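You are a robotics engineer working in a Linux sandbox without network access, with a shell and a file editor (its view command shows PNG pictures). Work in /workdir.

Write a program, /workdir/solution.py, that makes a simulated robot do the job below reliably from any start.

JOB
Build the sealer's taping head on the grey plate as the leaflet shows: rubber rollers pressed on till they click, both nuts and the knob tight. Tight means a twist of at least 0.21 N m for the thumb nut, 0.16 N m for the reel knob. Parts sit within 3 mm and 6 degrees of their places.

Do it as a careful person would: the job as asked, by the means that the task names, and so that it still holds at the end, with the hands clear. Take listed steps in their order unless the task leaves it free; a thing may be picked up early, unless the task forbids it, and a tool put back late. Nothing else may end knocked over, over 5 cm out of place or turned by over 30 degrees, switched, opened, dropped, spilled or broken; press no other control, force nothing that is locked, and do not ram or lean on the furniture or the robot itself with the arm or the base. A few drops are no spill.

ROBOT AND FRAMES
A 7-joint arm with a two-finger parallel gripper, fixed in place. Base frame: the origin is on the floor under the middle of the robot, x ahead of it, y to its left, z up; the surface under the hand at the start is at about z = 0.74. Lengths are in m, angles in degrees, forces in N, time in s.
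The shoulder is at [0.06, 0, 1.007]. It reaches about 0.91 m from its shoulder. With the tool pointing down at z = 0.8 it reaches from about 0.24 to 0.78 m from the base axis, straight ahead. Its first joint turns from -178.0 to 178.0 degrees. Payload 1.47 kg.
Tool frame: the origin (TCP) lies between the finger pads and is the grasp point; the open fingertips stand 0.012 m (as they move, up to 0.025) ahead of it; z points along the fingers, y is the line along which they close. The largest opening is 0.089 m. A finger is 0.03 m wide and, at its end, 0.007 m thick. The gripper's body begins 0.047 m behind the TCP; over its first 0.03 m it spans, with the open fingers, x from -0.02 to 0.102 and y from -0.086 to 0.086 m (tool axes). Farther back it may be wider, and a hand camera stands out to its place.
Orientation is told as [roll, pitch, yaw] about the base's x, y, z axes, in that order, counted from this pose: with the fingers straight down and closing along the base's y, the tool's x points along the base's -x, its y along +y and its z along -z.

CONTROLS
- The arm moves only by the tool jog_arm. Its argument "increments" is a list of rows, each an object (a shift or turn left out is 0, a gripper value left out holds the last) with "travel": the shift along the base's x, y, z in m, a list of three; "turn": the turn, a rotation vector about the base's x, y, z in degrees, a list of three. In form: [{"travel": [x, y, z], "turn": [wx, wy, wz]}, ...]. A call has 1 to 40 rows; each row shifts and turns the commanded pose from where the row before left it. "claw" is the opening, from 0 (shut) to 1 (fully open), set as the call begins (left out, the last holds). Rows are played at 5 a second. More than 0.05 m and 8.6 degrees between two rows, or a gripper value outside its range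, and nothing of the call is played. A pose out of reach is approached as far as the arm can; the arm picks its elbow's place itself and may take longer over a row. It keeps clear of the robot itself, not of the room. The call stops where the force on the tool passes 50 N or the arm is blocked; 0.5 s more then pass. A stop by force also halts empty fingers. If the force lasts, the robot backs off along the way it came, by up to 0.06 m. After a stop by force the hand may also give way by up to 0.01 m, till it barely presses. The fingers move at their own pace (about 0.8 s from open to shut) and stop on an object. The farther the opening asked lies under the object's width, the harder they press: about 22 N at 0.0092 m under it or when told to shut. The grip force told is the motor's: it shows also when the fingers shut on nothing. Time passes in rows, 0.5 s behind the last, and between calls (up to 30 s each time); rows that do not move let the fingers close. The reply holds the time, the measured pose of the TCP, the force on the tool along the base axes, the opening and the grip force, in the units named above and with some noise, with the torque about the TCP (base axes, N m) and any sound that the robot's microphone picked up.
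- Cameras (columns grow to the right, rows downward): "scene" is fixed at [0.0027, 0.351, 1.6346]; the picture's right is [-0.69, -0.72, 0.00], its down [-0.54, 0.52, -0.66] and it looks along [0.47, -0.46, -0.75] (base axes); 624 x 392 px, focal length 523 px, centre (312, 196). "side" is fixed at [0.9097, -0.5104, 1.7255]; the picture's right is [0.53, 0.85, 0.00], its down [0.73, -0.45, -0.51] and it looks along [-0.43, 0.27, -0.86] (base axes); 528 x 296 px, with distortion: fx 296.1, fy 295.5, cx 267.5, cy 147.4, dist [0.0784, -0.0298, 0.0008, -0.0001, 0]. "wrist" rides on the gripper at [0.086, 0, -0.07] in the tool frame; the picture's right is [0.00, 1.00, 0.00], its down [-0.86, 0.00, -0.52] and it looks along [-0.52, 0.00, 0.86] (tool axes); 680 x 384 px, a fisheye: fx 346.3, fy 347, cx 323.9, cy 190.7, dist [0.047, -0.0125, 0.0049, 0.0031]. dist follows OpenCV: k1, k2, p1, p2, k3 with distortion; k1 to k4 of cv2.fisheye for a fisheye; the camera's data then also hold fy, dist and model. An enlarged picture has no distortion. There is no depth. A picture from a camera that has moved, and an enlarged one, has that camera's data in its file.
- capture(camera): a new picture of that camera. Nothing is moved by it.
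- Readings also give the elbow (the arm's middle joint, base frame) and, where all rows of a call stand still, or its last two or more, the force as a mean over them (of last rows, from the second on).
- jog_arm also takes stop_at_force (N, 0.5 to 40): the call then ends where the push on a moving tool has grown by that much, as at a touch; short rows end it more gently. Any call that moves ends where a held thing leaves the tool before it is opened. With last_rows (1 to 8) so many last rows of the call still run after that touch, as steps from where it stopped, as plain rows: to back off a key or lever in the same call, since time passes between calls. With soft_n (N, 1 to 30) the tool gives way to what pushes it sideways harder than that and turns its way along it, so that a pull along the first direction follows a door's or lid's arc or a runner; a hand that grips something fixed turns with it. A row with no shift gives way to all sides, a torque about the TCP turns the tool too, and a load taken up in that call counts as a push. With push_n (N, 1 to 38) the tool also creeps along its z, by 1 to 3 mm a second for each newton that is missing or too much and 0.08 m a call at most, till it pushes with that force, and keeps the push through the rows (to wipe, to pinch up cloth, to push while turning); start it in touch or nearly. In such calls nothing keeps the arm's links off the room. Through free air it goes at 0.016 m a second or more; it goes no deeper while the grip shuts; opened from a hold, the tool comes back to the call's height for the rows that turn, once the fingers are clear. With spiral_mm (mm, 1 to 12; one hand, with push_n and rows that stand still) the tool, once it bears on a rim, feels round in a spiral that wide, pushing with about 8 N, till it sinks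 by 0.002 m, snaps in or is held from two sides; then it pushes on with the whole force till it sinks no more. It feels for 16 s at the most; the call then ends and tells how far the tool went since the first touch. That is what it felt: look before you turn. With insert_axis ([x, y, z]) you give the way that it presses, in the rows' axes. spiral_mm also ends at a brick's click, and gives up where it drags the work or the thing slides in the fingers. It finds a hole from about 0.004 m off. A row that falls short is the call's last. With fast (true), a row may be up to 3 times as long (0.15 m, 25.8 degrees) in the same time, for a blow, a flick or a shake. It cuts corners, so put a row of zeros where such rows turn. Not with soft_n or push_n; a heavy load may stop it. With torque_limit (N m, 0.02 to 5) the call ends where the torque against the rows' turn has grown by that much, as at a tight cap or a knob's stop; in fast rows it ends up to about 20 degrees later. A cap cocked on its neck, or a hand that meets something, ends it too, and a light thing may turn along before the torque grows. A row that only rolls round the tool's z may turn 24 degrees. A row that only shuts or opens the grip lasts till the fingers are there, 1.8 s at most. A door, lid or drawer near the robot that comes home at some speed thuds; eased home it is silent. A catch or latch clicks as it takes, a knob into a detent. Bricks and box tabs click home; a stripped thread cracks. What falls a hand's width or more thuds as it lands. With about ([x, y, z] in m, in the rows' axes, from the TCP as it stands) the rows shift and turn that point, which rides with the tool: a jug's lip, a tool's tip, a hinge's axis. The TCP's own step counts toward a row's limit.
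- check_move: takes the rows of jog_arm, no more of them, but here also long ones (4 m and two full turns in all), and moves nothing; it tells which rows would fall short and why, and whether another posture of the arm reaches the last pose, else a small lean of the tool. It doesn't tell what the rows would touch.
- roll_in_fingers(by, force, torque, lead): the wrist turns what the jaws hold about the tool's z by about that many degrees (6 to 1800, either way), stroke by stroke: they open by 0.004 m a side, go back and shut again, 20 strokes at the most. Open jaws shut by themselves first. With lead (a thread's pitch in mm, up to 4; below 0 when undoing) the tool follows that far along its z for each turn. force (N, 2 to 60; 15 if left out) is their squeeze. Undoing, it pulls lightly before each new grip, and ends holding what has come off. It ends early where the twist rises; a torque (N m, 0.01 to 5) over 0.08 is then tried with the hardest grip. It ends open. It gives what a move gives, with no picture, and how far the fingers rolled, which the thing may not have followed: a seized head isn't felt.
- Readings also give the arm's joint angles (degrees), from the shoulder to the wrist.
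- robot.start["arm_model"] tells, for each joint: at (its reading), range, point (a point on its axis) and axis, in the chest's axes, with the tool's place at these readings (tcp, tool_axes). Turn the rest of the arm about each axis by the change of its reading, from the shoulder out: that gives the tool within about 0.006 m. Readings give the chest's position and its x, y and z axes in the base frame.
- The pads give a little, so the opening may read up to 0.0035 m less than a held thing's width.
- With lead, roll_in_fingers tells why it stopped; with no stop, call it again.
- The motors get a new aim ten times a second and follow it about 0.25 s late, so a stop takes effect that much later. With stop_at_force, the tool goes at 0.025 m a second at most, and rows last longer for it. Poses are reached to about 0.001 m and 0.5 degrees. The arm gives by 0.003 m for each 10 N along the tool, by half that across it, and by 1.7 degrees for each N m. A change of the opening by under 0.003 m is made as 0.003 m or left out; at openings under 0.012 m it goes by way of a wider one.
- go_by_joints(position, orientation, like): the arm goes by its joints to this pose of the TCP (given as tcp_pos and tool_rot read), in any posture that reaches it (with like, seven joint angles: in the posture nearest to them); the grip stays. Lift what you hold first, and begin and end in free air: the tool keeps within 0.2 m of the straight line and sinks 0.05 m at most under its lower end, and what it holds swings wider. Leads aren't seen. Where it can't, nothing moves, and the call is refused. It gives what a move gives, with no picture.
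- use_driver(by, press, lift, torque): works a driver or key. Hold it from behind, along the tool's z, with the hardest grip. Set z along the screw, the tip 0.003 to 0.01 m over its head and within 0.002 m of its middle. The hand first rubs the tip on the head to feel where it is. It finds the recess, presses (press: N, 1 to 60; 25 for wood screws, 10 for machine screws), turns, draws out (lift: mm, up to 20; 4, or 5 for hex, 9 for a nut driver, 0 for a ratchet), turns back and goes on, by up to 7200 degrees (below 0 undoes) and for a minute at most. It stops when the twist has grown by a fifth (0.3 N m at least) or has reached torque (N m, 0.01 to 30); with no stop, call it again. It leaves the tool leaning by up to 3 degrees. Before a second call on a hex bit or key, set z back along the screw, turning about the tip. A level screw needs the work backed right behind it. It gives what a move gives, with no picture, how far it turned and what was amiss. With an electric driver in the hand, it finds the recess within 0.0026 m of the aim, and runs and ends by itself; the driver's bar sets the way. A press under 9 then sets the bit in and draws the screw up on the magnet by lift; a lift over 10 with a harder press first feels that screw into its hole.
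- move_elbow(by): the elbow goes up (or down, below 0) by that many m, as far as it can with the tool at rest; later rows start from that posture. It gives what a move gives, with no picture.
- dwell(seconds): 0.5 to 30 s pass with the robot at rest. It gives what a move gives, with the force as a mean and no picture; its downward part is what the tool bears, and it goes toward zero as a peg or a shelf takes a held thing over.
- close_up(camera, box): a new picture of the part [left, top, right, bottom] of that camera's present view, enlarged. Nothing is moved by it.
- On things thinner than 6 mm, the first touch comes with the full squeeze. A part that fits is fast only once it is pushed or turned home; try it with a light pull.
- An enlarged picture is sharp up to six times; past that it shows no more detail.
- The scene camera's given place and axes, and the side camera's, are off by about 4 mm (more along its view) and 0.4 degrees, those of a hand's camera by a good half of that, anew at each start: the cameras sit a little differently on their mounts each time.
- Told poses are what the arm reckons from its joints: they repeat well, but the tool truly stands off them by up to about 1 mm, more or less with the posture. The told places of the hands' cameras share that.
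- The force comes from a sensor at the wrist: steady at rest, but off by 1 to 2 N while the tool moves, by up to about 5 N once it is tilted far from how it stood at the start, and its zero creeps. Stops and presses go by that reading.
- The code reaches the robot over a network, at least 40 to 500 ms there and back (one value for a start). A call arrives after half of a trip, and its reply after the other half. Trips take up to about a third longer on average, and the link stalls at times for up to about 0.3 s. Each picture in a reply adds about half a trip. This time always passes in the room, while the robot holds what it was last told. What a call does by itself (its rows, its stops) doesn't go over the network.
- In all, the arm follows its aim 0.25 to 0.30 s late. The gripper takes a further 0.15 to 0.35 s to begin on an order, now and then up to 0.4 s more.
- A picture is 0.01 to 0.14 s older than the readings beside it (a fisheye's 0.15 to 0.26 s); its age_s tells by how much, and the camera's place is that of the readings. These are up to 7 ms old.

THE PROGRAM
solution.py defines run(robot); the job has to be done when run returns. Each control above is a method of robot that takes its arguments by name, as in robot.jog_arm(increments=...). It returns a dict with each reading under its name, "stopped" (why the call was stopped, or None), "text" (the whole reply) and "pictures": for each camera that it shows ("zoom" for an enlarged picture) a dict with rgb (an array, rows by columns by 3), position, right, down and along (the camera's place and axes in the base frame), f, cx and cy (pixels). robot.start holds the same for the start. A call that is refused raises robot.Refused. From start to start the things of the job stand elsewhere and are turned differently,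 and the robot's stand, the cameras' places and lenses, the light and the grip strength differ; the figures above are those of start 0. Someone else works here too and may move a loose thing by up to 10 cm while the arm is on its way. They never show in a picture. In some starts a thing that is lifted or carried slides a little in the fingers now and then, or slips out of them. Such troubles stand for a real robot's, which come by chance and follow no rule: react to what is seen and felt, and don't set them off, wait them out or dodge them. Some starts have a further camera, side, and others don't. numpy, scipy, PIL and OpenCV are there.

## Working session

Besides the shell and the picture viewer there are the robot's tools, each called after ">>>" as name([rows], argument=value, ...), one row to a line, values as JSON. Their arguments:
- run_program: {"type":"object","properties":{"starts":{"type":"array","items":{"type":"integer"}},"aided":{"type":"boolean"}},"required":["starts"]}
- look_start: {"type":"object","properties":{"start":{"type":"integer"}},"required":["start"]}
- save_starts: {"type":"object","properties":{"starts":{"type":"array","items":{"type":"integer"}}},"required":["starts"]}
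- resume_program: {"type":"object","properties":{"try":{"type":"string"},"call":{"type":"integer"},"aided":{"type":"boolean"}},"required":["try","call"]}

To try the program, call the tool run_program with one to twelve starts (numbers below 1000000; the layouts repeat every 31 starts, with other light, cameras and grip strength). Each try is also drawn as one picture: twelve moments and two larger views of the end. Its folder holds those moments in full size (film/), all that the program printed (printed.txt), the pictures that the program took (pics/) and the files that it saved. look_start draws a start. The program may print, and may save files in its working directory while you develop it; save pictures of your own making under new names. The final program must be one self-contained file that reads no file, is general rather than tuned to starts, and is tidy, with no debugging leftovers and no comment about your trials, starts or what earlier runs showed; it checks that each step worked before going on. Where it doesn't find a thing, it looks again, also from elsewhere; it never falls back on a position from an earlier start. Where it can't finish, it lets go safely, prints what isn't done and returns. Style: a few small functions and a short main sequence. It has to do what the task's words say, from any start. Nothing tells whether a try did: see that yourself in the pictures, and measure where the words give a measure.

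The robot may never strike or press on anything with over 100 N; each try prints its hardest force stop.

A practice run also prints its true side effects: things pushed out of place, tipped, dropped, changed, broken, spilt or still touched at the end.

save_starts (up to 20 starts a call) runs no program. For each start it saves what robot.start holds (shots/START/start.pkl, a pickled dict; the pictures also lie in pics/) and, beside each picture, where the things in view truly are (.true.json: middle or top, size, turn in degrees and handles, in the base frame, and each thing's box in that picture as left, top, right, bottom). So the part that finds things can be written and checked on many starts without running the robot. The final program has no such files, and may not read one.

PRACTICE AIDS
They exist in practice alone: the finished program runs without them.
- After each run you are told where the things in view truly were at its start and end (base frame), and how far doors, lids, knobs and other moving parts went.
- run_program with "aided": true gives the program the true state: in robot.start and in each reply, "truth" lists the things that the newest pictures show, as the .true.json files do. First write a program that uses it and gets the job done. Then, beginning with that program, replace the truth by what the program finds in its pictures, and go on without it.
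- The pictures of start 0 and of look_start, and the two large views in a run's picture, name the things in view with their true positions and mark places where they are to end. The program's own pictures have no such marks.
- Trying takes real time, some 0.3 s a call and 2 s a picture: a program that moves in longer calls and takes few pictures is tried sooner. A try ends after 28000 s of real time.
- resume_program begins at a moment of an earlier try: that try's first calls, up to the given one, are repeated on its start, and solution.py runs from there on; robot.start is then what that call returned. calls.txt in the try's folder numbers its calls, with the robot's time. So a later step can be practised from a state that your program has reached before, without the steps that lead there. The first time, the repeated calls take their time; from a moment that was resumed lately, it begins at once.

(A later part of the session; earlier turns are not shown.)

```bash
cd /workdir; cat v_core.py v_parts.py v_fit.py
```

```text
"""Builds the carton sealer's taping head.

The hand camera surveys the table, and shape models are fitted to the edges in its pictures. Each part is then
taken, measured in the fingers, brought over its pin and let down by touch, in the order of the leaflet.
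"""
import re
from collections import namedtuple
from functools import cache
from itertools import cycle, product

import cv2
import numpy as np
from scipy.spatial import cKDTree
from scipy.spatial.transform import Rotation


# ---------------------------------------------------------------- shapes and poses

MM = 0.001
Solid = namedtuple('Solid', 'kind x y a b z0 z1')


def cyl(x, y, radius, z0, z1, kind='cyl'):
    return Solid(kind, *(MM * np.array([x, y, radius, radius, z0, z1])))


def hole(x, y, radius, z0, z1):
    return cyl(x, y, radius, z0, z1, 'hole')


def box(x0, x1, y0, y1, z0, z1):
    return Solid('box', *(MM * np.array([(x0 + x1) / 2, (y0 + y1) / 2, abs(x1 - x0) / 2, abs(y1 - y0) / 2, z0, z1])))


def pose(shift=(0, 0, 0), turn=(0, 0, 0)):
    """A 4x4 pose from a shift (m) and a rotation vector (degrees)."""
    T = np.eye(4)
    T[:3, :3] = Rotation.from_rotvec(np.array(turn, float), degrees=True).as_matrix()
    T[:3, 3] = shift
    return T


inv = np.linalg.inv


def apply(T, points):
    return np.asarray(points) @ T[:3, :3].T + T[:3, 3]


def hidden(points, eye, solids, margin=-0.3 * MM):
    """Which points have one of the solids between them and the eye."""
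    ray = eye - points + 1e-9
    result = np.zeros(len(points), bool)
    for s in solids:
        if s.kind == 'hole':
            continue
        start = points - [s.x, s.y, (s.z0 + s.z1) / 2]
        half = np.array([s.a, s.b, (s.z1 - s.z0) / 2]) + margin
        ends = np.array([(-half - start) / ray, (half - start) / ray])
        enter, leave = ends.min(0).max(1), ends.max(0).min(1)
        if s.kind == 'cyl':
            speed = (ray[:, :2] ** 2).sum(1)
            middle = -(start[:, :2] * ray[:, :2]).sum(1) / speed
            square = middle ** 2 - ((start[:, :2] ** 2).sum(1) - half[0] ** 2) / speed
            chord = np.sqrt(np.maximum(square, 0))
            enter, leave = np.maximum(enter, middle - chord), np.minimum(leave, middle + chord)
        result |= np.maximum(enter, 0) < np.minimum(leave, 1)
    return result


def line(a, b, step):
    a, b = np.array(a), np.array(b)
    length = np.linalg.norm(b - a)
    t = np.linspace(0, 1, int(length / step + 0.437) + 2)[1:-1, None]
    return np.hstack([a + t * (b - a), 0 * t + (b - a) / length])


def circle(s, z, step):
    t = np.linspace(0, 2 * np.pi, max(12, int(2 * np.pi * s.a / step)), endpoint=False)
    return np.column_stack([s.x + s.a * np.cos(t), s.y + s.a * np.sin(t), z + 0 * t, -np.sin(t), np.cos(t), 0 * t])


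def all_edges(solids, eye, step):
    found = []
    for s in solids:
        if s.kind == 'box':
            corners = [(s.x + i * s.a, s.y + j * s.b) for i, j in ((-1, -1), (1, -1), (1, 1), (-1, 1))]
            for a, b in zip(corners, corners[1:] + corners[:1]):
                found += [line((*a, z), (*b, z), step) for z in (s.z0, s.z1)]
                found.append(line((*a, s.z0), (*a, s.z1), step))
            continue
        found += [circle(s, z, step / 2 if s.kind == 'hole' else step) for z in (s.z0, s.z1)]
        distance = np.hypot(eye[0] - s.x, eye[1] - s.y)
        if s.kind == 'cyl' and distance > 1.5 * s.a:
            for side in (-1, 1):
                t = np.arctan2(eye[1] - s.y, eye[0] - s.x) + side * np.arccos(s.a / distance)
                rim = (s.x + s.a * np.cos(t), s.y + s.a * np.sin(t))
                found.append(line((*rim, s.z0), (*rim, s.z1), step))
    return np.vstack(found)


def edges(solids, eye, step):
    """Points and tangents of the edges and outlines that the eye sees, in the solids' own frame."""
    found = all_edges(solids, eye, step)
    found = found[~hidden(found[:, :3], eye, solids)]
    return found[:, :3], found[:, 3:]


def fill(solids, step):
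    """A grid of points inside the solids and outside their holes."""
    blocks = []
    for s in solids:
        if s.kind != 'hole':
            spans = ((s.x - s.a, s.x + s.a), (s.y - s.b, s.y + s.b), (s.z0, s.z1))
            grid = np.stack(np.meshgrid(*(np.linspace(a, b, int((b - a) / step) + 2) for a, b in spans)), -1).reshape(-1, 3)
            blocks.append(grid if s.kind == 'box' else grid[np.hypot(*(grid[:, :2] - [s.x, s.y]).T) < s.a + step / 4])
    points = np.vstack(blocks)
    for s in solids:
        if s.kind == 'hole':
            points = points[np.hypot(*(points[:, :2] - [s.x, s.y]).T) > s.a]
    return points


# ---------------------------------------------------------------- the parts (sizes in mm)

def tube(radius, height, bore=4.55):
    """Its chamfers make a tube look a little smaller than it is."""
    return [cyl(0, 0, radius - 0.07, 0.5, height - 0.4), hole(0, 0, bore, 0.4, height - 0.4)]


def swing_arm(length):
    return tube(9.05, 56) + [box(-10.9, length + 10.9, -10.9, 10.9, 0.4, 7.3), hole(length / 2, 0, 4, 0, 7.3),
                             cyl(length, 0, 3.92, 7.3, 58.9)]


def screw_cap(radius, height, boss_radius, boss_height):
    return [cyl(0, 0, radius, boss_height, height), cyl(0, 0, boss_radius, 0, boss_height), hole(0, 0, 4.77, 0, height)]


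DECK = 12
ROW = [(-147.65 + 34 * k, 45) for k in range(6)]
SPINDLE = (105.3, 15)
SHAPES = {
    'plate': [box(-164.9, 164.9, -79.9, 79.9, 3.2, 10.8), cyl(*SPINDLE, 4.95, DECK, 75), cyl(*SPINDLE, 3.92, 75, 85.5)]
    + [cyl(*at, 3.92, DECK, 67 if 0 < k < 5 else 86.5) for k, at in enumerate(ROW)]
    + [cyl(*at, 2.92, DECK, 25) for at in ((-120.9, -0.4), (-4.2, 8.8))]
    + [cyl(x, -30, 2.92, DECK, 35) for x in (-72.7, -54.7)],
    'long arm': swing_arm(92),
    'short arm': swing_arm(74),
    'knurled roller': tube(10.9, 55, 4.7),
    'guide roller': tube(9.5, 55),
    'spacer': tube(8.05, 57.8),
    'cover': [box(-98.8, 98.8, -19.85, 19.85, 0.4, 4.8), box(-49.6, 49.6, 17.15, 19.85, 4.8, 15.8),
              box(-49.6, 49.6, -19.85, -17.15, 4.8, 15.8), hole(-85, 0, 4.75, 0, 4.8), hole(85, 0, 4.75, 0, 4.8)],
    'nut': screw_cap(13.75, 14.7, 8, 4.7),
    'red roller': tube(17, 50) + [hole(0, 0, 8.7, 0.4, 49.6)],
    'black roller': tube(17, 50) + [hole(0, 0, 8.7, 0.4, 49.6)],
    'brush': [box(-16.9, 16.9, -9, 9, 0.2, 47.7), box(-13, 13, -25, -9, 4, 45),
              hole(-9, 0, 3.9, 0.2, 47.7), hole(9, 0, 3.9, 0.2, 47.7)],
    'hub': tube(11.1, 64, 5.55) + [cyl(0, 0, 45.9, 0.4, 2.7), box(-36.8, 36.8, -1.9, 1.9, 2.7, 44),
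                                   box(-1.9, 1.9, -36.8, 36.8, 2.7, 44)],
    'tape': tube(53.9, 48, 37.9),
    'knob': screw_cap(19.95, 19.7, 9.5, 7),
    'peg board': [box(-103.5, 103.5, -61.5, 61.5, 0.5, 7.5)] + [cyl(x, y, 3, 7.5, 22) for x in (-76.5, 0, 76.5) for y in (-35.5, 35.5)],
    'leaflet': [box(51, 135, 61, 77, 0, 0.1), cyl(165, 56, 22, 0, 0.1), box(49.5, 191, 16, 84, -0.1, 0), box(-210, 210, 4, 310, -1, 0)],
}


@cache
def cloud(kind):
    """Points that fill a part."""
    return fill(SHAPES[kind], (4 if kind in ('plate', 'leaflet', 'peg board', 'tape') else 2.5) * MM)


# ---------------------------------------------------------------- fitting shapes to pictures

def finger_reach(opening):
    """How far the fingertips stand ahead of the TCP at this opening."""
    return float(np.interp(opening, [0, 0.02, 0.04, 0.06, 0.075, 0.089], [0.025, 0.0248, 0.0234, 0.0202, 0.0166, 0.012]))


def finger_solids(opening):
    """The fingers and their links in the tool frame."""
    gap, tip = opening / 2 / MM, finger_reach(opening) / MM
    steps = [(15.5, 0, 7, -40, 0), (11, 0, 14, -40, -17), (16, 1, 25, -60, -36), (16, 10, 42, -75, -48)]
    return [box(-wide, wide, side * (gap + inner), side * (gap + outer), tip + back, tip + front)
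            for wide, inner, outer, back, front in steps for side in (-1, 1)]


class View:
    """A picture of the hand camera, with the pose of the tool that carried it."""

    def __init__(self, picture, tool, opening):
        self.data, self.tool, self.fingers = picture, tool, finger_solids(opening)
        self.rgb = cv2.GaussianBlur(picture['rgb'].astype(np.float32), (0, 0), 0.8)
        self.slopes = np.dstack([cv2.Scharr(self.rgb, -1, *d, scale=1 / 32) for d in ((1, 0), (0, 1))])

    def pixels(self, mount, points):
        return project(self.data, apply(inv(self.tool @ mount), points))

    def inside(self, pixels):
        return ((pixels > 2) & (pixels < np.array(self.rgb.shape[1::-1]) - 3)).all(-1)

    def sees(self, mount, points, margin=MM):
        """Which points are in the picture and not behind the fingers."""
        behind = hidden(apply(inv(self.tool), points), mount[:3, 3], self.fingers, margin)
        return self.inside(self.pixels(mount, points)) & ~behind


def project(data, points):
    """Pixels of points given in the camera frame."""
    depth, off_axis = np.maximum(points[..., 2], 1e-3), np.hypot(points[..., 0], points[..., 1]) + 1e-9
    scale = 1 / depth
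    if data.get('model') == 'fisheye':
        angle = np.arctan2(off_axis, depth)
        scale = angle * np.polyval([*data['dist'][::-1], 1], angle ** 2) / off_axis
    return points[..., :2] * scale[..., None] * [data['f'], data.get('fy', data['f'])] + [data['cx'], data['cy']]


def sample(image, pixels):
    pixels = pixels.astype(np.float32)
    return np.dstack([cv2.remap(image[..., i:i + 3], pixels, None, cv2.INTER_LINEAR)
                      for i in range(0, image.shape[2], 3)])


Matches = namedtuple('Matches', 'points normals pixels weights metres')


def match_edges(view, mount, solids, place, reach, others=()):
    """For the model's visible edge points, the best picture edge within reach along each normal."""
    to_camera = inv(view.tool @ mount) @ place
    eye = inv(to_camera)[:3, 3]
    points, tangents = edges(solids, eye, 1.5 * MM)
    pixels = project(view.data, apply(to_camera, points))
    keep = view.sees(mount, apply(place, points), 0.7 * MM)
    for other in others:
        to_other = inv(other.pose) @ place
        keep &= ~hidden(apply(to_other, points), apply(to_other, eye), SHAPES[other.kind], MM)
    if not keep.any():
        return None
    points, pixels = points[keep], pixels[keep]
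    along = project(view.data, apply(to_camera, points + 1e-4 * tangents[keep])) - pixels
    along /= np.linalg.norm(along, axis=1, keepdims=True) + 1e-9
    normals = along[:, ::-1] * [1, -1]
    metres = np.linalg.norm(points - eye, axis=1) / view.data['f']
    span = max(reach / np.median(metres), 2)
    offsets = np.arange(-int(span) - 1, int(span) + 2)
    track = pixels[:, None] + offsets[:, None] * normals[:, None]
    slopes = sum(sample(view.slopes, track + k * along[:, None]) for k in (-2, 0, 2)) / 3
    across, sideways = (np.linalg.norm(slopes[..., :3] * d[:, :1, None] + slopes[..., 3:] * d[:, 1:, None], axis=2)
                        for d in (normals, along))
    middle = across[:, 1:-1]
    peaks = (middle >= across[:, :-2]) & (middle > across[:, 2:]) & view.inside(track[:, 1:-1])
    strength = np.maximum(across - 2.5 * sideways - 1, 0)[:, 1:-1] * peaks
    best = (np.sqrt(strength) * np.exp(-(offsets[1:-1] / span) ** 2)).argmax(1)
    rows = np.arange(len(points))
    a, b, c = (across[rows, best + k] for k in range(3))
    shift = offsets[best + 1] + np.clip((a - c) / (2 * (a + c - 2 * b) - 1e-6), -0.5, 0.5)
    weights = strength[rows, best] / (strength[rows, best] + 6)
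    return Matches(points, normals, pixels + shift[:, None] * normals, weights, metres)


def misses(view, mount, place, found):
    """How far (m) each matched edge lies from the model's."""
    pixels = project(view.data, apply(inv(view.tool @ mount) @ place, found.points))
    return ((pixels - found.pixels) * found.normals).sum(1) * found.metres


def nudged(T, change):
    """A pose shifted (mm) and turned (degrees) in its own frame."""
    return T @ pose(change[:3] * MM, change[3:])


def fit(views, mount, thing, spread, reaches, others=(), pivot=None, mount_spread=None):
    """Bring a model onto the edges in the views; spread is how far (mm, degrees) each freedom may be off.

    Returns its pose, the camera mount, and the share of its visible edges that the pictures bear out.
    """
    spread = np.array([*spread, *(mount_spread or [])], float)
    x, share, solids, place = np.zeros(len(spread)), 0, SHAPES[thing.kind], thing.pose
    pivot = place if pivot is None else pivot

    def unpack(x):
        return nudged(pivot, x[:6]) @ inv(pivot) @ place, nudged(mount, x[6:]) if mount_spread else mount

    def residuals(x, pairs):
        return np.concatenate([misses(view, *unpack(x)[::-1], found) for view, found in pairs]) / MM

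    for reach in reaches:
        pairs = [(view, match_edges(view, unpack(x)[1], solids, unpack(x)[0], reach * MM, others)) for view in views]
        pairs = [pair for pair in pairs if pair[1]]
        if not pairs:
            return place, mount, 0
        error, strength = residuals(x, pairs), np.concatenate([found.weights for _, found in pairs])
        slope = np.transpose([residuals(x + 0.01 * unit, pairs) - error for unit in np.eye(len(x))]) / 0.01
        step = 0 * x
        for _ in range(8):
            weight = 10 * strength / (1 + ((error + slope @ step) / (reach / 3)) ** 2) ** 2
            step = -np.linalg.solve(slope.T @ (slope * weight[:, None]) + np.diag(spread ** -2),
                                    slope.T @ (weight * error) + x / spread ** 2)
        x = x + step
        share = np.mean((strength > 0.2) & (abs(error + slope @ step) < reaches[-1] / 2))
    return *unpack(x), share
```

```bash
cd /workdir; cat v_find.py v_search.py
```

```text
# ---------------------------------------------------------------- finding things

TABLE = 0.74
CELL, RUNG, RUNGS = 2 * MM, 4 * MM, 23


def tones(rgb, white):
    """Brightness and two colour ratios (logarithmic), against the picture's light background."""
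    logs = np.log(rgb + 12)
    tone = np.dstack([logs.mean(2), logs[..., 0] - logs[..., 1], logs[..., 2] - logs[..., 1]])
    return tone - np.float32([np.percentile(tone[::6, ::6, 0], 78), *white])


class Layers:
    """Maps from above at a ladder of heights: the edges that the views agree on, and the colours."""

    def __init__(self, views, mount, white=(0, 0), rungs=RUNGS):
        self.views, self.mount = views, mount
        eyes = np.array([(view.tool @ mount)[:3, 3] for view in views])
        side = 8 * int((eyes[:, 2].max() - TABLE) * 2.2 / CELL / 8)
        self.corner = eyes[:, :2].min(0) - side * CELL / 2
        starts = np.round((eyes[:, :2] - eyes[:, :2].min(0)) / CELL).astype(int)
        self.shape = tuple(starts.max(0) + side)
        self.edges, self.tones = np.zeros((rungs, *self.shape), np.complex64), np.zeros((rungs, *self.shape, 3), np.float16)
        images, coarse = [tones(view.rgb, white) for view in views], np.mgrid[3.5:side:8, 3.5:side:8].transpose(1, 2, 0)
        for rung in range(rungs):
            total = np.zeros((*self.shape, 6), np.float32)
            for view, image, (i, j) in zip(views, images, starts):
                points = np.insert(self.corner + (coarse + (i, j)) * CELL, 2, TABLE + rung * RUNG, axis=2)
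                total[i:i + side, j:j + side] += self.from_above(view, image, points, side)
            if rung == 0:
                self.seen = total[..., 5] > 0.25
            total /= total[..., 5:] + 0.02
            self.edges[rung], self.tones[rung] = total[..., 0] + 1j * total[..., 1], total[..., 2:5]

    def from_above(self, view, image, points, side):
        """One view laid onto a level: doubled edge direction, tones and one, each times the view's weight there."""
        eye, pixels = (view.tool @ self.mount)[:3, 3], view.pixels(self.mount, points)
        weight = view.sees(self.mount, points.reshape(-1, 3), 4 * MM).reshape(points.shape[:2])
        weight = cv2.erode(weight.astype(np.float32), None) * ((eye[2] - points[..., 2]) / np.linalg.norm(points - eye, axis=2)) ** 4
        flat = sample(image, cv2.resize(pixels, (side, side)))
        dx, dy = (cv2.Scharr(flat, -1, *d, scale=1 / 32) for d in ((0, 1), (1, 0)))
        xx, yy, xy = (cv2.transform(term, np.ones((1, 3))) for term in (dx * dx, dy * dy, dx * dy))
        norm = xx + yy + 0.03 ** 2
        return np.dstack([(yy - xx) / norm, -2 * xy / norm, flat, np.ones_like(xx)]) * cv2.resize(weight.astype(np.float32), (side, side))[..., None]

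    def offsets(self, points, yaw):
        """Where in the flattened maps these points lie, turned by yaw and seen from a cell at their foot."""
        i, j, rung = np.round(apply(pose(turn=(0, 0, yaw)), points) / [CELL, CELL, RUNG]).astype(int).T
        return (np.clip(rung, 0, RUNGS - 1) * self.shape[0] + i) * self.shape[1] + j

    def places(self, cells):
        rung, i, j = np.unravel_index(cells, self.edges.shape)
        return np.column_stack([self.corner[0] + i * CELL, self.corner[1] + j * CELL, TABLE + rung * RUNG])


class Table:
    """The tabletop, found by its long straight edges: its pose, its colour, and the wall at its right end."""

    SIZE = np.array([0.7, 1.2])

    def __init__(self, layers):
        cells = np.flatnonzero(layers.seen)
        spots, edges, found = layers.places(cells), layers.edges.take(cells), []
        for yaw in np.arange(-70, 70, 0.5):
            (front, x), (ends, y) = (self.sides(spots, edges, np.radians(yaw + 90 * k), self.SIZE[k], *span)
                                     for k, span in enumerate(((0.4, 0.9), (-0.5, 0.3))))
            found.append((front + ends, yaw, x, y))
        _, yaw, x, y = max(found)
        self.pose = pose(turn=(0, 0, yaw)) @ pose((x, y, TABLE))
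        self.white = np.median(layers.tones.reshape(-1, 3)[cells[self.margin(spots) > 0], 1:].astype(float), axis=0)
        self.wall = apply(self.pose, fill([box(-500, 400, -625, -615, 0, 500)], 0.02))

    @staticmethod
    def sides(spots, edges, angle, apart, low, high):
        """The strength of the best two lines across this direction and so far apart, and their middle."""
        along, middles = spots[:, :2] @ [np.cos(angle), np.sin(angle)], np.arange(low, high, 2 * CELL)
        lines, bounds = np.histogram(along, np.arange(-1.5, 1.5, 2 * CELL), weights=-(edges * np.exp(-2j * angle)).real)
        strength = sum(np.interp(middles + side * apart / 2, bounds[1:] - CELL, lines) for side in (-1, 1))
        return strength.max(), middles[strength.argmax()]

    def margin(self, points):
        """How far inside the edges the points lie."""
        return (self.SIZE / 2 - abs(apply(inv(self.pose), points)[..., :2])).min(-1)


TONES = {'plate': (-.73, -.07, .11), 'cover': (-.33, .09, -.54), 'leaflet': (-.55, .1, -.54), 'peg board': (-.2, -.07, .1),
         'tape': (-.29, .19, -.32), 'hub': (-.87, -.73, .12), 'long arm': (-.42, -.28, .26), 'short arm': (.06, -.01, .02),
         'red roller': (-.64, .72, 0), 'black roller': (-1.07, -.01, .03), 'brush': (-.47, .42, -.42),
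         'knob': (-.96, -.01, .07), 'nut': (-.63, .17, -.57), 'knurled roller': (-.57, .14, -.44),
         'guide roller': (-.52, -.4, -.21), 'spacer': (-.23, -.01, 0)}
POLISHED = (.15, -.01, .03)
TUBES = ('knurled roller', 'guide roller', 'spacer', 'red roller', 'black roller')
ROUND = TUBES + ('tape', 'nut', 'knob')
UPRIGHT, LYING = (0, 0, 0), (0, 90, 0)
RESTS = {'leaflet': [(60, 0, 0)], 'red roller': [LYING, UPRIGHT], 'black roller': [LYING, UPRIGHT],
         'knurled roller': [UPRIGHT, LYING], 'guide roller': [UPRIGHT, LYING], 'spacer': [UPRIGHT, LYING]}


def resting(kind, turn):
    """A part turned so, with the middle of its first solid over the origin and its lowest point at zero."""
    T, first = pose(turn=turn), SHAPES[kind][0]
    middle = apply(T, (first.x, first.y, (first.z0 + first.z1) / 2))
    lowest = apply(T, cloud(kind))[:, 2].min() if any(turn) and kind != 'leaflet' else 0
    return pose((-middle[0], -middle[1], -lowest)) @ T


def some(rows, count):
    return rows[np.random.default_rng(0).permutation(len(rows))[:count]]


def marks(solids, rest):
    """What shows of a resting part from above: rows of edge points with tangents, face points, and points around it."""
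    eye = apply(inv(rest), (0, 0, 1))
    points, tangents = edges(solids, eye, CELL)
    rims = np.hstack([apply(rest, points), tangents @ rest[:3, :3].T])
    faces = fill(solids[:1] + [s for s in solids if s.kind == 'hole'], CELL)
    faces = apply(rest, faces[~hidden(faces + 1.5 * MM * rest[2, :3], eye, solids, 0.2 * MM)])
    around = apply(rest, edges(solids[:1], eye, CELL)[0])
    around[:, :2] += 6 * MM * np.sign(around[:, :2])
    return rims[(abs(rims[:, 5]) < 0.9) & (rims[:, 2] < RUNGS * RUNG)], faces, around


class Template:
    """A part that rests in a given way, to be tried at cells of the layers."""

    def __init__(self, layers, kind, rest):
        self.layers, self.tone = layers, np.float32(POLISHED if kind == 'spacer' and abs(rest[2, 2]) < 0.5 else TONES[kind])
        self.grey = abs(self.tone[1:]).max() < 0.15
        self.leeway = np.float32((0.35 if self.grey else 0.8, 0.14, 0.18))
        self.rims, self.faces, self.around = marks(SHAPES[kind], rest)

    def outline(self, cells, rims, yaw=0):
        headings = np.exp(-2j * (np.arctan2(rims[:, 4], rims[:, 3]) + np.radians(yaw))).astype(np.complex64)
        return sum((self.layers.edges.take(cells + offset, mode='clip') * heading).real
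                   for offset, heading in zip(self.layers.offsets(rims[:, :3], yaw), headings)) / len(rims)

    def tones(self, cells, points, yaw):
        return (self.layers.tones.reshape(-1, 3).take(cells + offset, 0, mode='clip') for offset in self.layers.offsets(points, yaw))

    def colour(self, cells, points, yaw=0):
        return sum((1 + (((tone - self.tone) / self.leeway) ** 2).sum(-1)) ** -2
                   for tone in self.tones(cells, points, yaw)) / len(points)

    def score(self, cells, yaw, count):
        faces, around = some(self.faces, count // 5), some(self.around, count // 5)
        inside, outside = (np.mean([tone[:, 0] for tone in self.tones(cells, points, yaw)], 0) for points in (faces, around))
        too_faint = np.clip((0.6 * self.tone[0] - inside + outside) * np.sign(self.tone[0]), 0, 0.4) * self.grey
        return self.outline(cells, some(self.rims, count), yaw) + np.minimum(self.colour(cells, faces, yaw), 0.5) - too_faint


def best(cells, scores, count):
    return cells[np.argpartition(-scores, min(count, len(scores) - 1))[:count]]


def guesses(layers, kind, rest, cells, count=5):
    """The likeliest poses of a part that rests in this way, with their scores."""
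    first, upright, template = SHAPES[kind][0], abs(rest[2, 2]) > 0.99, Template(layers, kind, rest)
    rims, faces = template.rims, template.faces
    cells = cells[template.colour(cells, some(faces[np.hypot(*faces[:, :2].T) < min(first.a, first.b)], 8)) > 0.12]
    if upright and first.kind == 'cyl':
        cells = best(cells, template.outline(cells, some(rims[abs((rims[:, :2] * rims[:, 3:5]).sum(1)) < 1e-6], 30)), 3000)
    step = max(np.degrees(1.5 * CELL / np.hypot(*rims[:, :2].T).max()), 1.5)
    found, result = [], []
    for yaw in [0] if upright and kind in ROUND else np.arange(0, 180 if kind in TUBES else 360, step):
        kept = best(cells, template.outline(cells, some(rims, 10), yaw), 4000)
        kept = best(kept, template.score(kept, yaw, 30), 150)
        found.append(np.column_stack([template.score(kept, yaw, 150), layers.places(kept), 0 * kept + yaw]))
    found = np.vstack(found)
    while len(found) and len(result) < count:
        score, x, y, z, yaw = found[found[:, 0].argmax()]
        result.append((score, pose((x, y, z), (0, 0, yaw)) @ rest))
        found = found[np.hypot(*(found[:, 1:3] - (x, y)).T) > 15 * MM]
    return result


class Thing:
    def __init__(self, kind, place):
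        self.kind, self.pose, self.fitted, self.shunned = kind, place, False, []

    @property
    def points(self):
        return apply(self.pose, cloud(self.kind))

    @property
    def middle(self):
        return apply(self.pose, cloud(self.kind).mean(0))


def settle(thing, views, mount, others, reaches, leeway=4):
    """Fit a resting thing to the views; returns the share of its edges that they bear out."""
    loose = 1 if abs(thing.pose[2, 2]) < 0.99 else 0.03
    spread = (leeway, leeway, 0.6 * loose, 2 * loose, 2 * loose, leeway)
    thing.pose, _, share = fit(views, mount, thing, spread, reaches, others, pose(thing.middle))
    return share


def free_cells(layers, table, known):
    """The cells where a part may rest: on the table, or on or against something flat."""
    ground = np.zeros(layers.shape, np.uint8)
    for thing in known:
        points = thing.points - [*layers.corner, TABLE]
        i, j, rung = np.round(points / [CELL, CELL, RUNG]).astype(int).T
        inside = (i >= 0) & (j >= 0) & (i < ground.shape[0]) & (j < ground.shape[1])
        np.maximum.at(ground, (i[inside], j[inside]), np.clip(rung[inside], 0, 2 if thing.kind == 'peg board' else 9))
    ground = cv2.dilate(ground, None, iterations=2)
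    free = np.flatnonzero((ground < 4) & layers.seen)
    free = free[table.margin(layers.places(free)) > 0.012]
    nearby = cv2.dilate(ground * (ground < 4), None, iterations=8)
    return np.unique([free + ground.size * level.take(free).astype(int) for level in (ground, nearby)])


def locate(layers, table, kind, known):
    """The part of this kind that the layers show apart from the known things, or None."""
    turns = RESTS.get(kind, [UPRIGHT])
    cells, found = free_cells(layers, table, known), []
    for turn in turns:
        for score, place in guesses(layers, kind, resting(kind, turn), cells):
            thing = Thing(kind, place)
            views = sorted(layers.views, key=lambda view: np.linalg.norm((view.tool @ layers.mount)[:3, 3] - thing.middle))[:3]
            unusual = 0.2 * (turn != turns[0])
            found.append((score - unusual + 1.5 * settle(thing, views, layers.mount, known, (4, 3, 2, 1.5)), thing))
    score, thing = max(found, key=lambda pair: pair[0], default=(0, None))
    return thing if score > 1.05 else None
```

```bash
cd /workdir; cat m_arm.py m_plan.py
```

```text
# ---------------------------------------------------------------- the arm

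WIDEST = 0.089
DOWN = pose(turn=(0, 180, 0))


def rotation_of(T):
    return Rotation.from_matrix(T[:3, :3]).as_rotvec(degrees=True)


def frame(axes, origin):
    T = pose(origin)
    T[:3, :3] = Rotation.from_matrix(np.transpose(axes)).as_matrix()
    return T


def raised(T, height):
    return pose((0, 0, height)) @ T


class Arm:
    """Kinematics, for the posture with the elbow up and in the upright plane through the wrist."""

    def __init__(self, start):
        model, chest = start['arm_model'], frame(start['chest axes'], start['chest position'])
        self.points, self.axes = apply(chest, model['point']), np.array(model['axis']) @ chest[:3, :3].T
        self.at, (low, high) = np.array(model['at']), np.transpose(model['range'])
        self.low, self.high = low + [15, 15, 0, 33, 55, 25, 7], high - [15, 15, 0, 5, 55, 15, 7]
        self.tool, self.shoulder = chest @ frame(model['tool_axes'], model['tcp']), self.points[0]

    def forward(self, joints):
        """The tool's pose, and a point and the direction of each joint's axis."""
        T, points, axes = np.eye(4), [], []
        for turn, point, axis in zip(Rotation.from_rotvec(self.axes * (joints - self.at)[:, None], degrees=True).as_matrix(),
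                                     self.points, self.axes):
            points.append(apply(T, point))
            axes.append(T[:3, :3] @ axis)
            T[:3, 3] += T[:3, :3] @ (point - turn @ point)
            T[:3, :3] = T[:3, :3] @ turn
        return T @ self.tool, np.array(points), np.array(axes)

    def bearing(self, point):
        return np.degrees(np.arctan2(point[1] - self.shoulder[1], point[0] - self.shoulder[0]))

    def solve(self, goal):
        """Joint angles for a tool pose, or None if it is not within comfortable reach."""
        bearing = self.bearing(apply(goal, (0, 0, -0.25)))
        spin = bearing - np.degrees(np.arctan2(-goal[0, 1], goal[1, 1])) + 180
        for bend in (55, -25):
            joints = self.converge(np.array([bearing, 25, 0, 80, 0, bend, spin], float), goal)
            if joints is not None and ((joints > self.low) & (joints < self.high)).all():
                return joints
        return None

    def converge(self, joints, goal):
        used = [0, 1, 3, 4, 5, 6]
        for _ in range(15):
            T, points, axes = self.forward(joints)
            error = np.append(goal[:3, 3] - T[:3, 3], np.radians(rotation_of(goal @ inv(T))))
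            if abs(error).max() < 1e-3:
                return (joints + 180) % 360 - 180
            jacobian = np.hstack([np.cross(axes, T[:3, 3] - points), axes]).T
            change = np.degrees(np.linalg.lstsq(jacobian[:, used], error, rcond=1e-3)[0])
            joints[used] += change / max(1, abs(change).max() / 25)
        return None


class Trouble(Exception):
    """A step that did not work out."""


class Hand:
    """The gripper and the hand camera, commanded by absolute poses."""

    def __init__(self, robot):
        self.robot, self.reading, self.arm = robot, robot.start, Arm(robot.start)
        self.lens = robot.start['pictures']['wrist']
        self.told_mount = self.mount = inv(self.pose) @ frame([self.lens[k] for k in ('right', 'down', 'along')], self.lens['position'])
        self.aim, self.sounds = self.pose, ''

    @property
    def pose(self):
        turn = Rotation.from_euler('xyz', self.reading['tool_rot'], degrees=True)
        return pose(self.reading['tcp_pos'], turn.as_rotvec(degrees=True)) @ DOWN

    @property
    def opening(self):
        return self.reading['gripper_width']

    @property
    def joints(self):
        return np.array(self.reading['joint angles'])

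    def do(self, control, aim=None, **arguments):
        """Call a control; returns why it stopped early, or None."""
        try:
            self.reading = getattr(self.robot, control)(**arguments)
        except self.robot.Refused as why:
            raise Trouble(f'{control} was refused: {why}')
        self.aim = self.pose if aim is None or self.reading['stopped'] else aim
        self.sounds += str(self.reading.get('heard') or '')
        return self.reading['stopped']

    def move(self, goal, stride=0.03, **options):
        """Go in a straight line."""
        shift, turn = goal[:3, 3] - self.aim[:3, 3], rotation_of(goal @ inv(self.aim))
        count = min(int(max(np.linalg.norm(shift) / stride, np.linalg.norm(turn) / 7)) + 1, 39)
        rows = [{'travel': (shift / count).tolist(), 'turn': (turn / count).tolist()}] * count + [{}]
        return self.do('jog_arm', goal, increments=rows, **options)

    def reach(self, goal, **options):
        """Go in a straight line, and get there."""
        stopped = self.move(goal, **options)
        if stopped or np.linalg.norm(goal[:3, 3] - self.pose[:3, 3]) > 4 * MM:
            raise Trouble(stopped or 'the arm fell short')

    def fly(self, goal, joints):
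        """Go by the joints, through free air; if the robot finds no way, jog along the same one."""
        angles = Rotation.from_matrix((goal @ DOWN)[:3, :3]).as_euler('xyz', degrees=True)
        try:
            stopped = self.do('go_by_joints', goal, position=goal[:3, 3].tolist(), orientation=angles.tolist(), like=joints.tolist())
        except Trouble:
            ways = [self.arm.forward(between)[0] for between in np.linspace(self.joints, joints, 5)[1:-1]]
            stopped = next(filter(None, map(self.move, ways + [goal])), None)
        if stopped:
            raise Trouble(stopped)

    def grip(self, opening):
        self.do('jog_arm', self.aim, increments=[{}] * 6, claw=float(np.clip(opening / WIDEST, 0, 1)))

    def look(self):
        return View(self.robot.capture(camera='wrist')['pictures']['wrist'], self.pose, self.opening)

    def look_closely(self, points):
        """An enlarged picture of the part of the view that holds the points."""
        pixels = project(self.lens, apply(inv(self.pose @ self.mount), points))
        size = np.array(self.lens['rgb'].shape[1::-1])
        half = np.clip(np.ptp(pixels, axis=0).max() / 2 + 25, 70, size.min() / 2)
        middle = np.clip((pixels.min(0) + pixels.max(0)) / 2, half, size - half)
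        region = [int(edge) for edge in (*(middle - half), *(middle + half))]
        return View(self.robot.close_up(camera='wrist', box=region)['pictures']['zoom'], self.pose, self.opening)


# ---------------------------------------------------------------- planning grasps

PAD, CARRY = 11 * MM, TABLE + 0.115
ANY = tuple(range(0, 360, 15))
Grip = namedtuple('Grip', 'height width spins offset', defaults=(ANY, 0))
GRIPS = {'long arm': Grip(45, 18), 'short arm': Grip(45, 18), 'knurled roller': Grip(44, 22), 'guide roller': Grip(44, 19),
         'spacer': Grip(47, 16), 'cover': Grip(13.5, 40, (0, 180)), 'nut': Grip(14, 27.5), 'red roller': Grip(37, 34),
         'black roller': Grip(37, 34), 'brush': Grip(37, 34, (90, 270)), 'hub': Grip(58, 22), 'tape': Grip(41, 19, ANY, 44.5),
         'knob': Grip(16, 39)}
TO_TAKE, TO_LET_GO = 16 * MM, 8 * MM
Plan = namedtuple('Plan', 'place tool goal')


def hand_solids(opening):
    wide = opening / 2 / MM + 45
    return finger_solids(opening) + [box(-20, 20, -wide, wide, -77, -47), box(0, 118, -30, 30, -125, -50),
                                     box(-40, 40, -65, 65, -170, -77), box(-68, 0, -28, 28, -155, -78),
                                     box(-48, 48, -48, 48, -290, -170)]


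def extents(solids):
    """Middles and half sizes of boxes."""
    return np.array([[(s.x, s.y, (s.z0 + s.z1) / 2), (s.a, s.b, (s.z1 - s.z0) / 2)] for s in solids]).transpose(1, 0, 2)


def lowest(tool, solids):
    middles, halves = extents(solids)
    return (apply(tool, middles)[:, 2] - halves @ abs(tool[2, :3])).min()


def gap(tool, solids, points):
    """The distance from boxes that ride with the tool to the nearest of the points (30 mm at most)."""
    middles, halves = extents(solids)
    local = apply(inv(tool), points)
    local = local[((local > (middles - halves).min(0) - 0.03) & (local < (middles + halves).max(0) + 0.03)).all(1)]
    return np.linalg.norm(np.maximum(abs(local[:, None] - middles) - halves, 0), axis=2).min(initial=0.03)


def forearm_gap(arm, joints, points):
    _, pivots, axes = arm.forward(joints)
    middles = pivots[5] - np.linspace(0, 0.3, 7)[:, None] * axes[4]
    tall = points[points[:, 2] > middles[:, 2].min() - 0.09]
    return min(middles[:, 2].min() - TABLE, np.linalg.norm(tall[:, None] - middles, axis=2).min(initial=1)) - 0.06


def tilt(T):
    return np.degrees(np.arccos(min(abs(T[2, 2]), 1)))


def merit(arm, tool, opening, points, floor):
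    """How good a pose is to take or leave a part in (roomy, upright, easy to reach); not above zero if it won't do."""
    solids = hand_solids(opening)
    room = lowest(tool, solids[2:]) - floor - 2 * MM
    room = room > 0 and min(room, gap(tool, solids, points[points[:, 2] > floor + MM]))
    joints = [arm.solve(raised(tool, height)) for height in (0, CARRY - floor + 0.015)] if room > 1.5 * MM else [None]
    if any(q is None for q in joints) or abs(joints[0] - joints[1]).max() > 50 or forearm_gap(arm, joints[0], points) < 5 * MM:
        return 0
    strain = 0.3 * tilt(tool) + 40 * abs(tool[2, 1]) + (joints[0][4] / 50) ** 2 + (joints[0][6] / 70) ** 2
    return 30 + 12 * np.log(min(room, 12 * MM) / MM) - strain


def grasps(thing, leans):
    """Tool poses that close level on a part, each with the part's pose that it goes with."""
    grip, places = GRIPS[thing.kind], [thing.pose]
    opening, floor, roll = grip.width * MM + TO_TAKE, thing.points[:, 2].min(), 0.12
    if thing.kind in TUBES and tilt(thing.pose) > 45:
        places.append(thing.pose @ pose((0, 0, 2 * cloud(thing.kind)[:, 2].mean()), (0, 180, 0)))
        roll = 0.55
    for place, spin, lean in product(places, grip.spins, leans):
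        tool = place @ pose((0, 0, grip.height * MM), (0, 0, spin)) @ DOWN @ pose((0, grip.offset * MM, 0), (0, lean, 0))
        tool = tool @ pose((0, 0, PAD - finger_reach(grip.width * MM)))
        if tool[2, 2] < -0.45 and abs(tool[2, 1]) < roll:
            tool = raised(tool, max(floor + 2.5 * MM - lowest(tool, finger_solids(opening)), 0))
            if gap(tool, hand_solids(opening), thing.points) > MM:
                yield place, tool


def ranked_grasps(arm, thing, leans, points, shunned=()):
    """The grasps that will do, best first; those like the shunned ones come last."""
    opening, floor, options = GRIPS[thing.kind].width * MM + TO_TAKE, thing.points[:, 2].min(), []
    for place, tool in grasps(thing, leans):
        value = merit(arm, tool, opening, points, floor) / (1 + sum(abs(tool - other).max() < 0.3 for other in shunned))
        if value > 0:
            options.append((value, place, tool))
    return sorted(options, key=lambda option: -option[0])


def best_goal(arm, kind, held, goals, points):
    """The merit of the best of the goals for a part that is held in this way, and that goal."""
    opening = GRIPS[kind].width * MM + TO_LET_GO
    return max(((merit(arm, goal @ inv(held), opening, points, apply(goal, cloud(kind))[:, 2].min()), goal) for goal in goals),
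               key=lambda pair: pair[0], default=(0, None))


def plan(arm, thing, leans, goals, points, shunned):
    """The best way to take a part and bring it to one of the goals, or None."""
    found, record = None, 0
    for value, place, tool in ranked_grasps(arm, thing, leans, points, shunned):
        if value > record + 2:
            other, goal = best_goal(arm, thing.kind, inv(tool) @ place, goals, points)
            if min(value, other) > record:
                found, record = Plan(place, tool, goal), min(value, other)
    return found


def free_places(arm, kind, turn, table, points):
    """Poses for a part on bare table, well inside its edges and within easy reach."""
    def leeway(spots):
        return np.minimum(taken.query(spots[:, :2])[0], table.margin(spots) - 0.04)

    taken, spots, goals = cKDTree(points[:, :2]), np.insert(np.mgrid[-1:1:0.015, -1:1:0.015].reshape(2, -1).T, 2, TABLE, 1), []
    spots = spots[abs(np.hypot(*(spots - arm.shoulder)[:, :2].T) - 0.48) < 0.17]
    worth = leeway(spots)
    for _ in range(6):
        spot = spots[worth.argmax()]
        worth[np.linalg.norm(spots - spot, axis=1) < 0.08] = -1
        goals += [pose(spot, (0, 0, yaw)) @ resting(kind, turn) for yaw in range(0, 360, 30)]
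    return [goal for goal in goals if leeway(apply(goal, some(cloud(kind), 200))).min() > 0.018]


def plan_regrasp(arm, thing, table, points, shunned):
    """A way to stand a part up within easy reach, or else to lay it where there is room to stand it up."""
    def can_be_stood_up(goal):
        return any(value > 30 for value, _, _ in ranked_grasps(arm, Thing(thing.kind, goal), (-40, 40), points))

    found = plan(arm, thing, range(-60, 61, 5), free_places(arm, thing.kind, UPRIGHT, table, points), points, shunned)
    if found or thing.kind not in TUBES:
        return found
    goals = list(filter(can_be_stood_up, free_places(arm, thing.kind, LYING, table, points)))
    return plan(arm, thing, range(-130, 131, 10), goals, points, shunned)


# ---------------------------------------------------------------- the leaflet's steps

Step = namedtuple('Step', 'kind base seat tip yaws')


def step(kind, at, height, tip, yaws=ANY, base='plate'):
    """A part, its seat on the plate or on an arm (mm), the height of the pin's tip, and the turns that it may have."""
    return Step(kind, base, pose(np.array([*at, height]) * MM), (tip - height) * MM, yaws)


STEPS = [step('long arm', ROW[1], DECK, 68, [-99]), step('short arm', ROW[4], DECK, 68, [-78]),
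         step('knurled roller', ROW[2], DECK, 68), step('guide roller', ROW[3], DECK, 68),
         step('spacer', ROW[0], DECK, 88), step('spacer', ROW[5], DECK, 88),
         step('cover', (-62.65, 45), DECK + 58, 88, [0, 180]),
         step('nut', ROW[0], DECK + 63, 88), step('nut', ROW[5], DECK + 63, 88),
         step('red roller', (92, 0), 7.3, 60, base='long arm'), step('black roller', (74, 0), 7.3, 60, base='short arm'),
         step('brush', (-63.7, -30), DECK, 36, [0]), step('hub', SPINDLE, DECK, 87, [0, 90, 180, 270]),
         step('tape', SPINDLE, DECK + 3, DECK + 45), step('knob', SPINDLE, DECK + 64, 87)]
```

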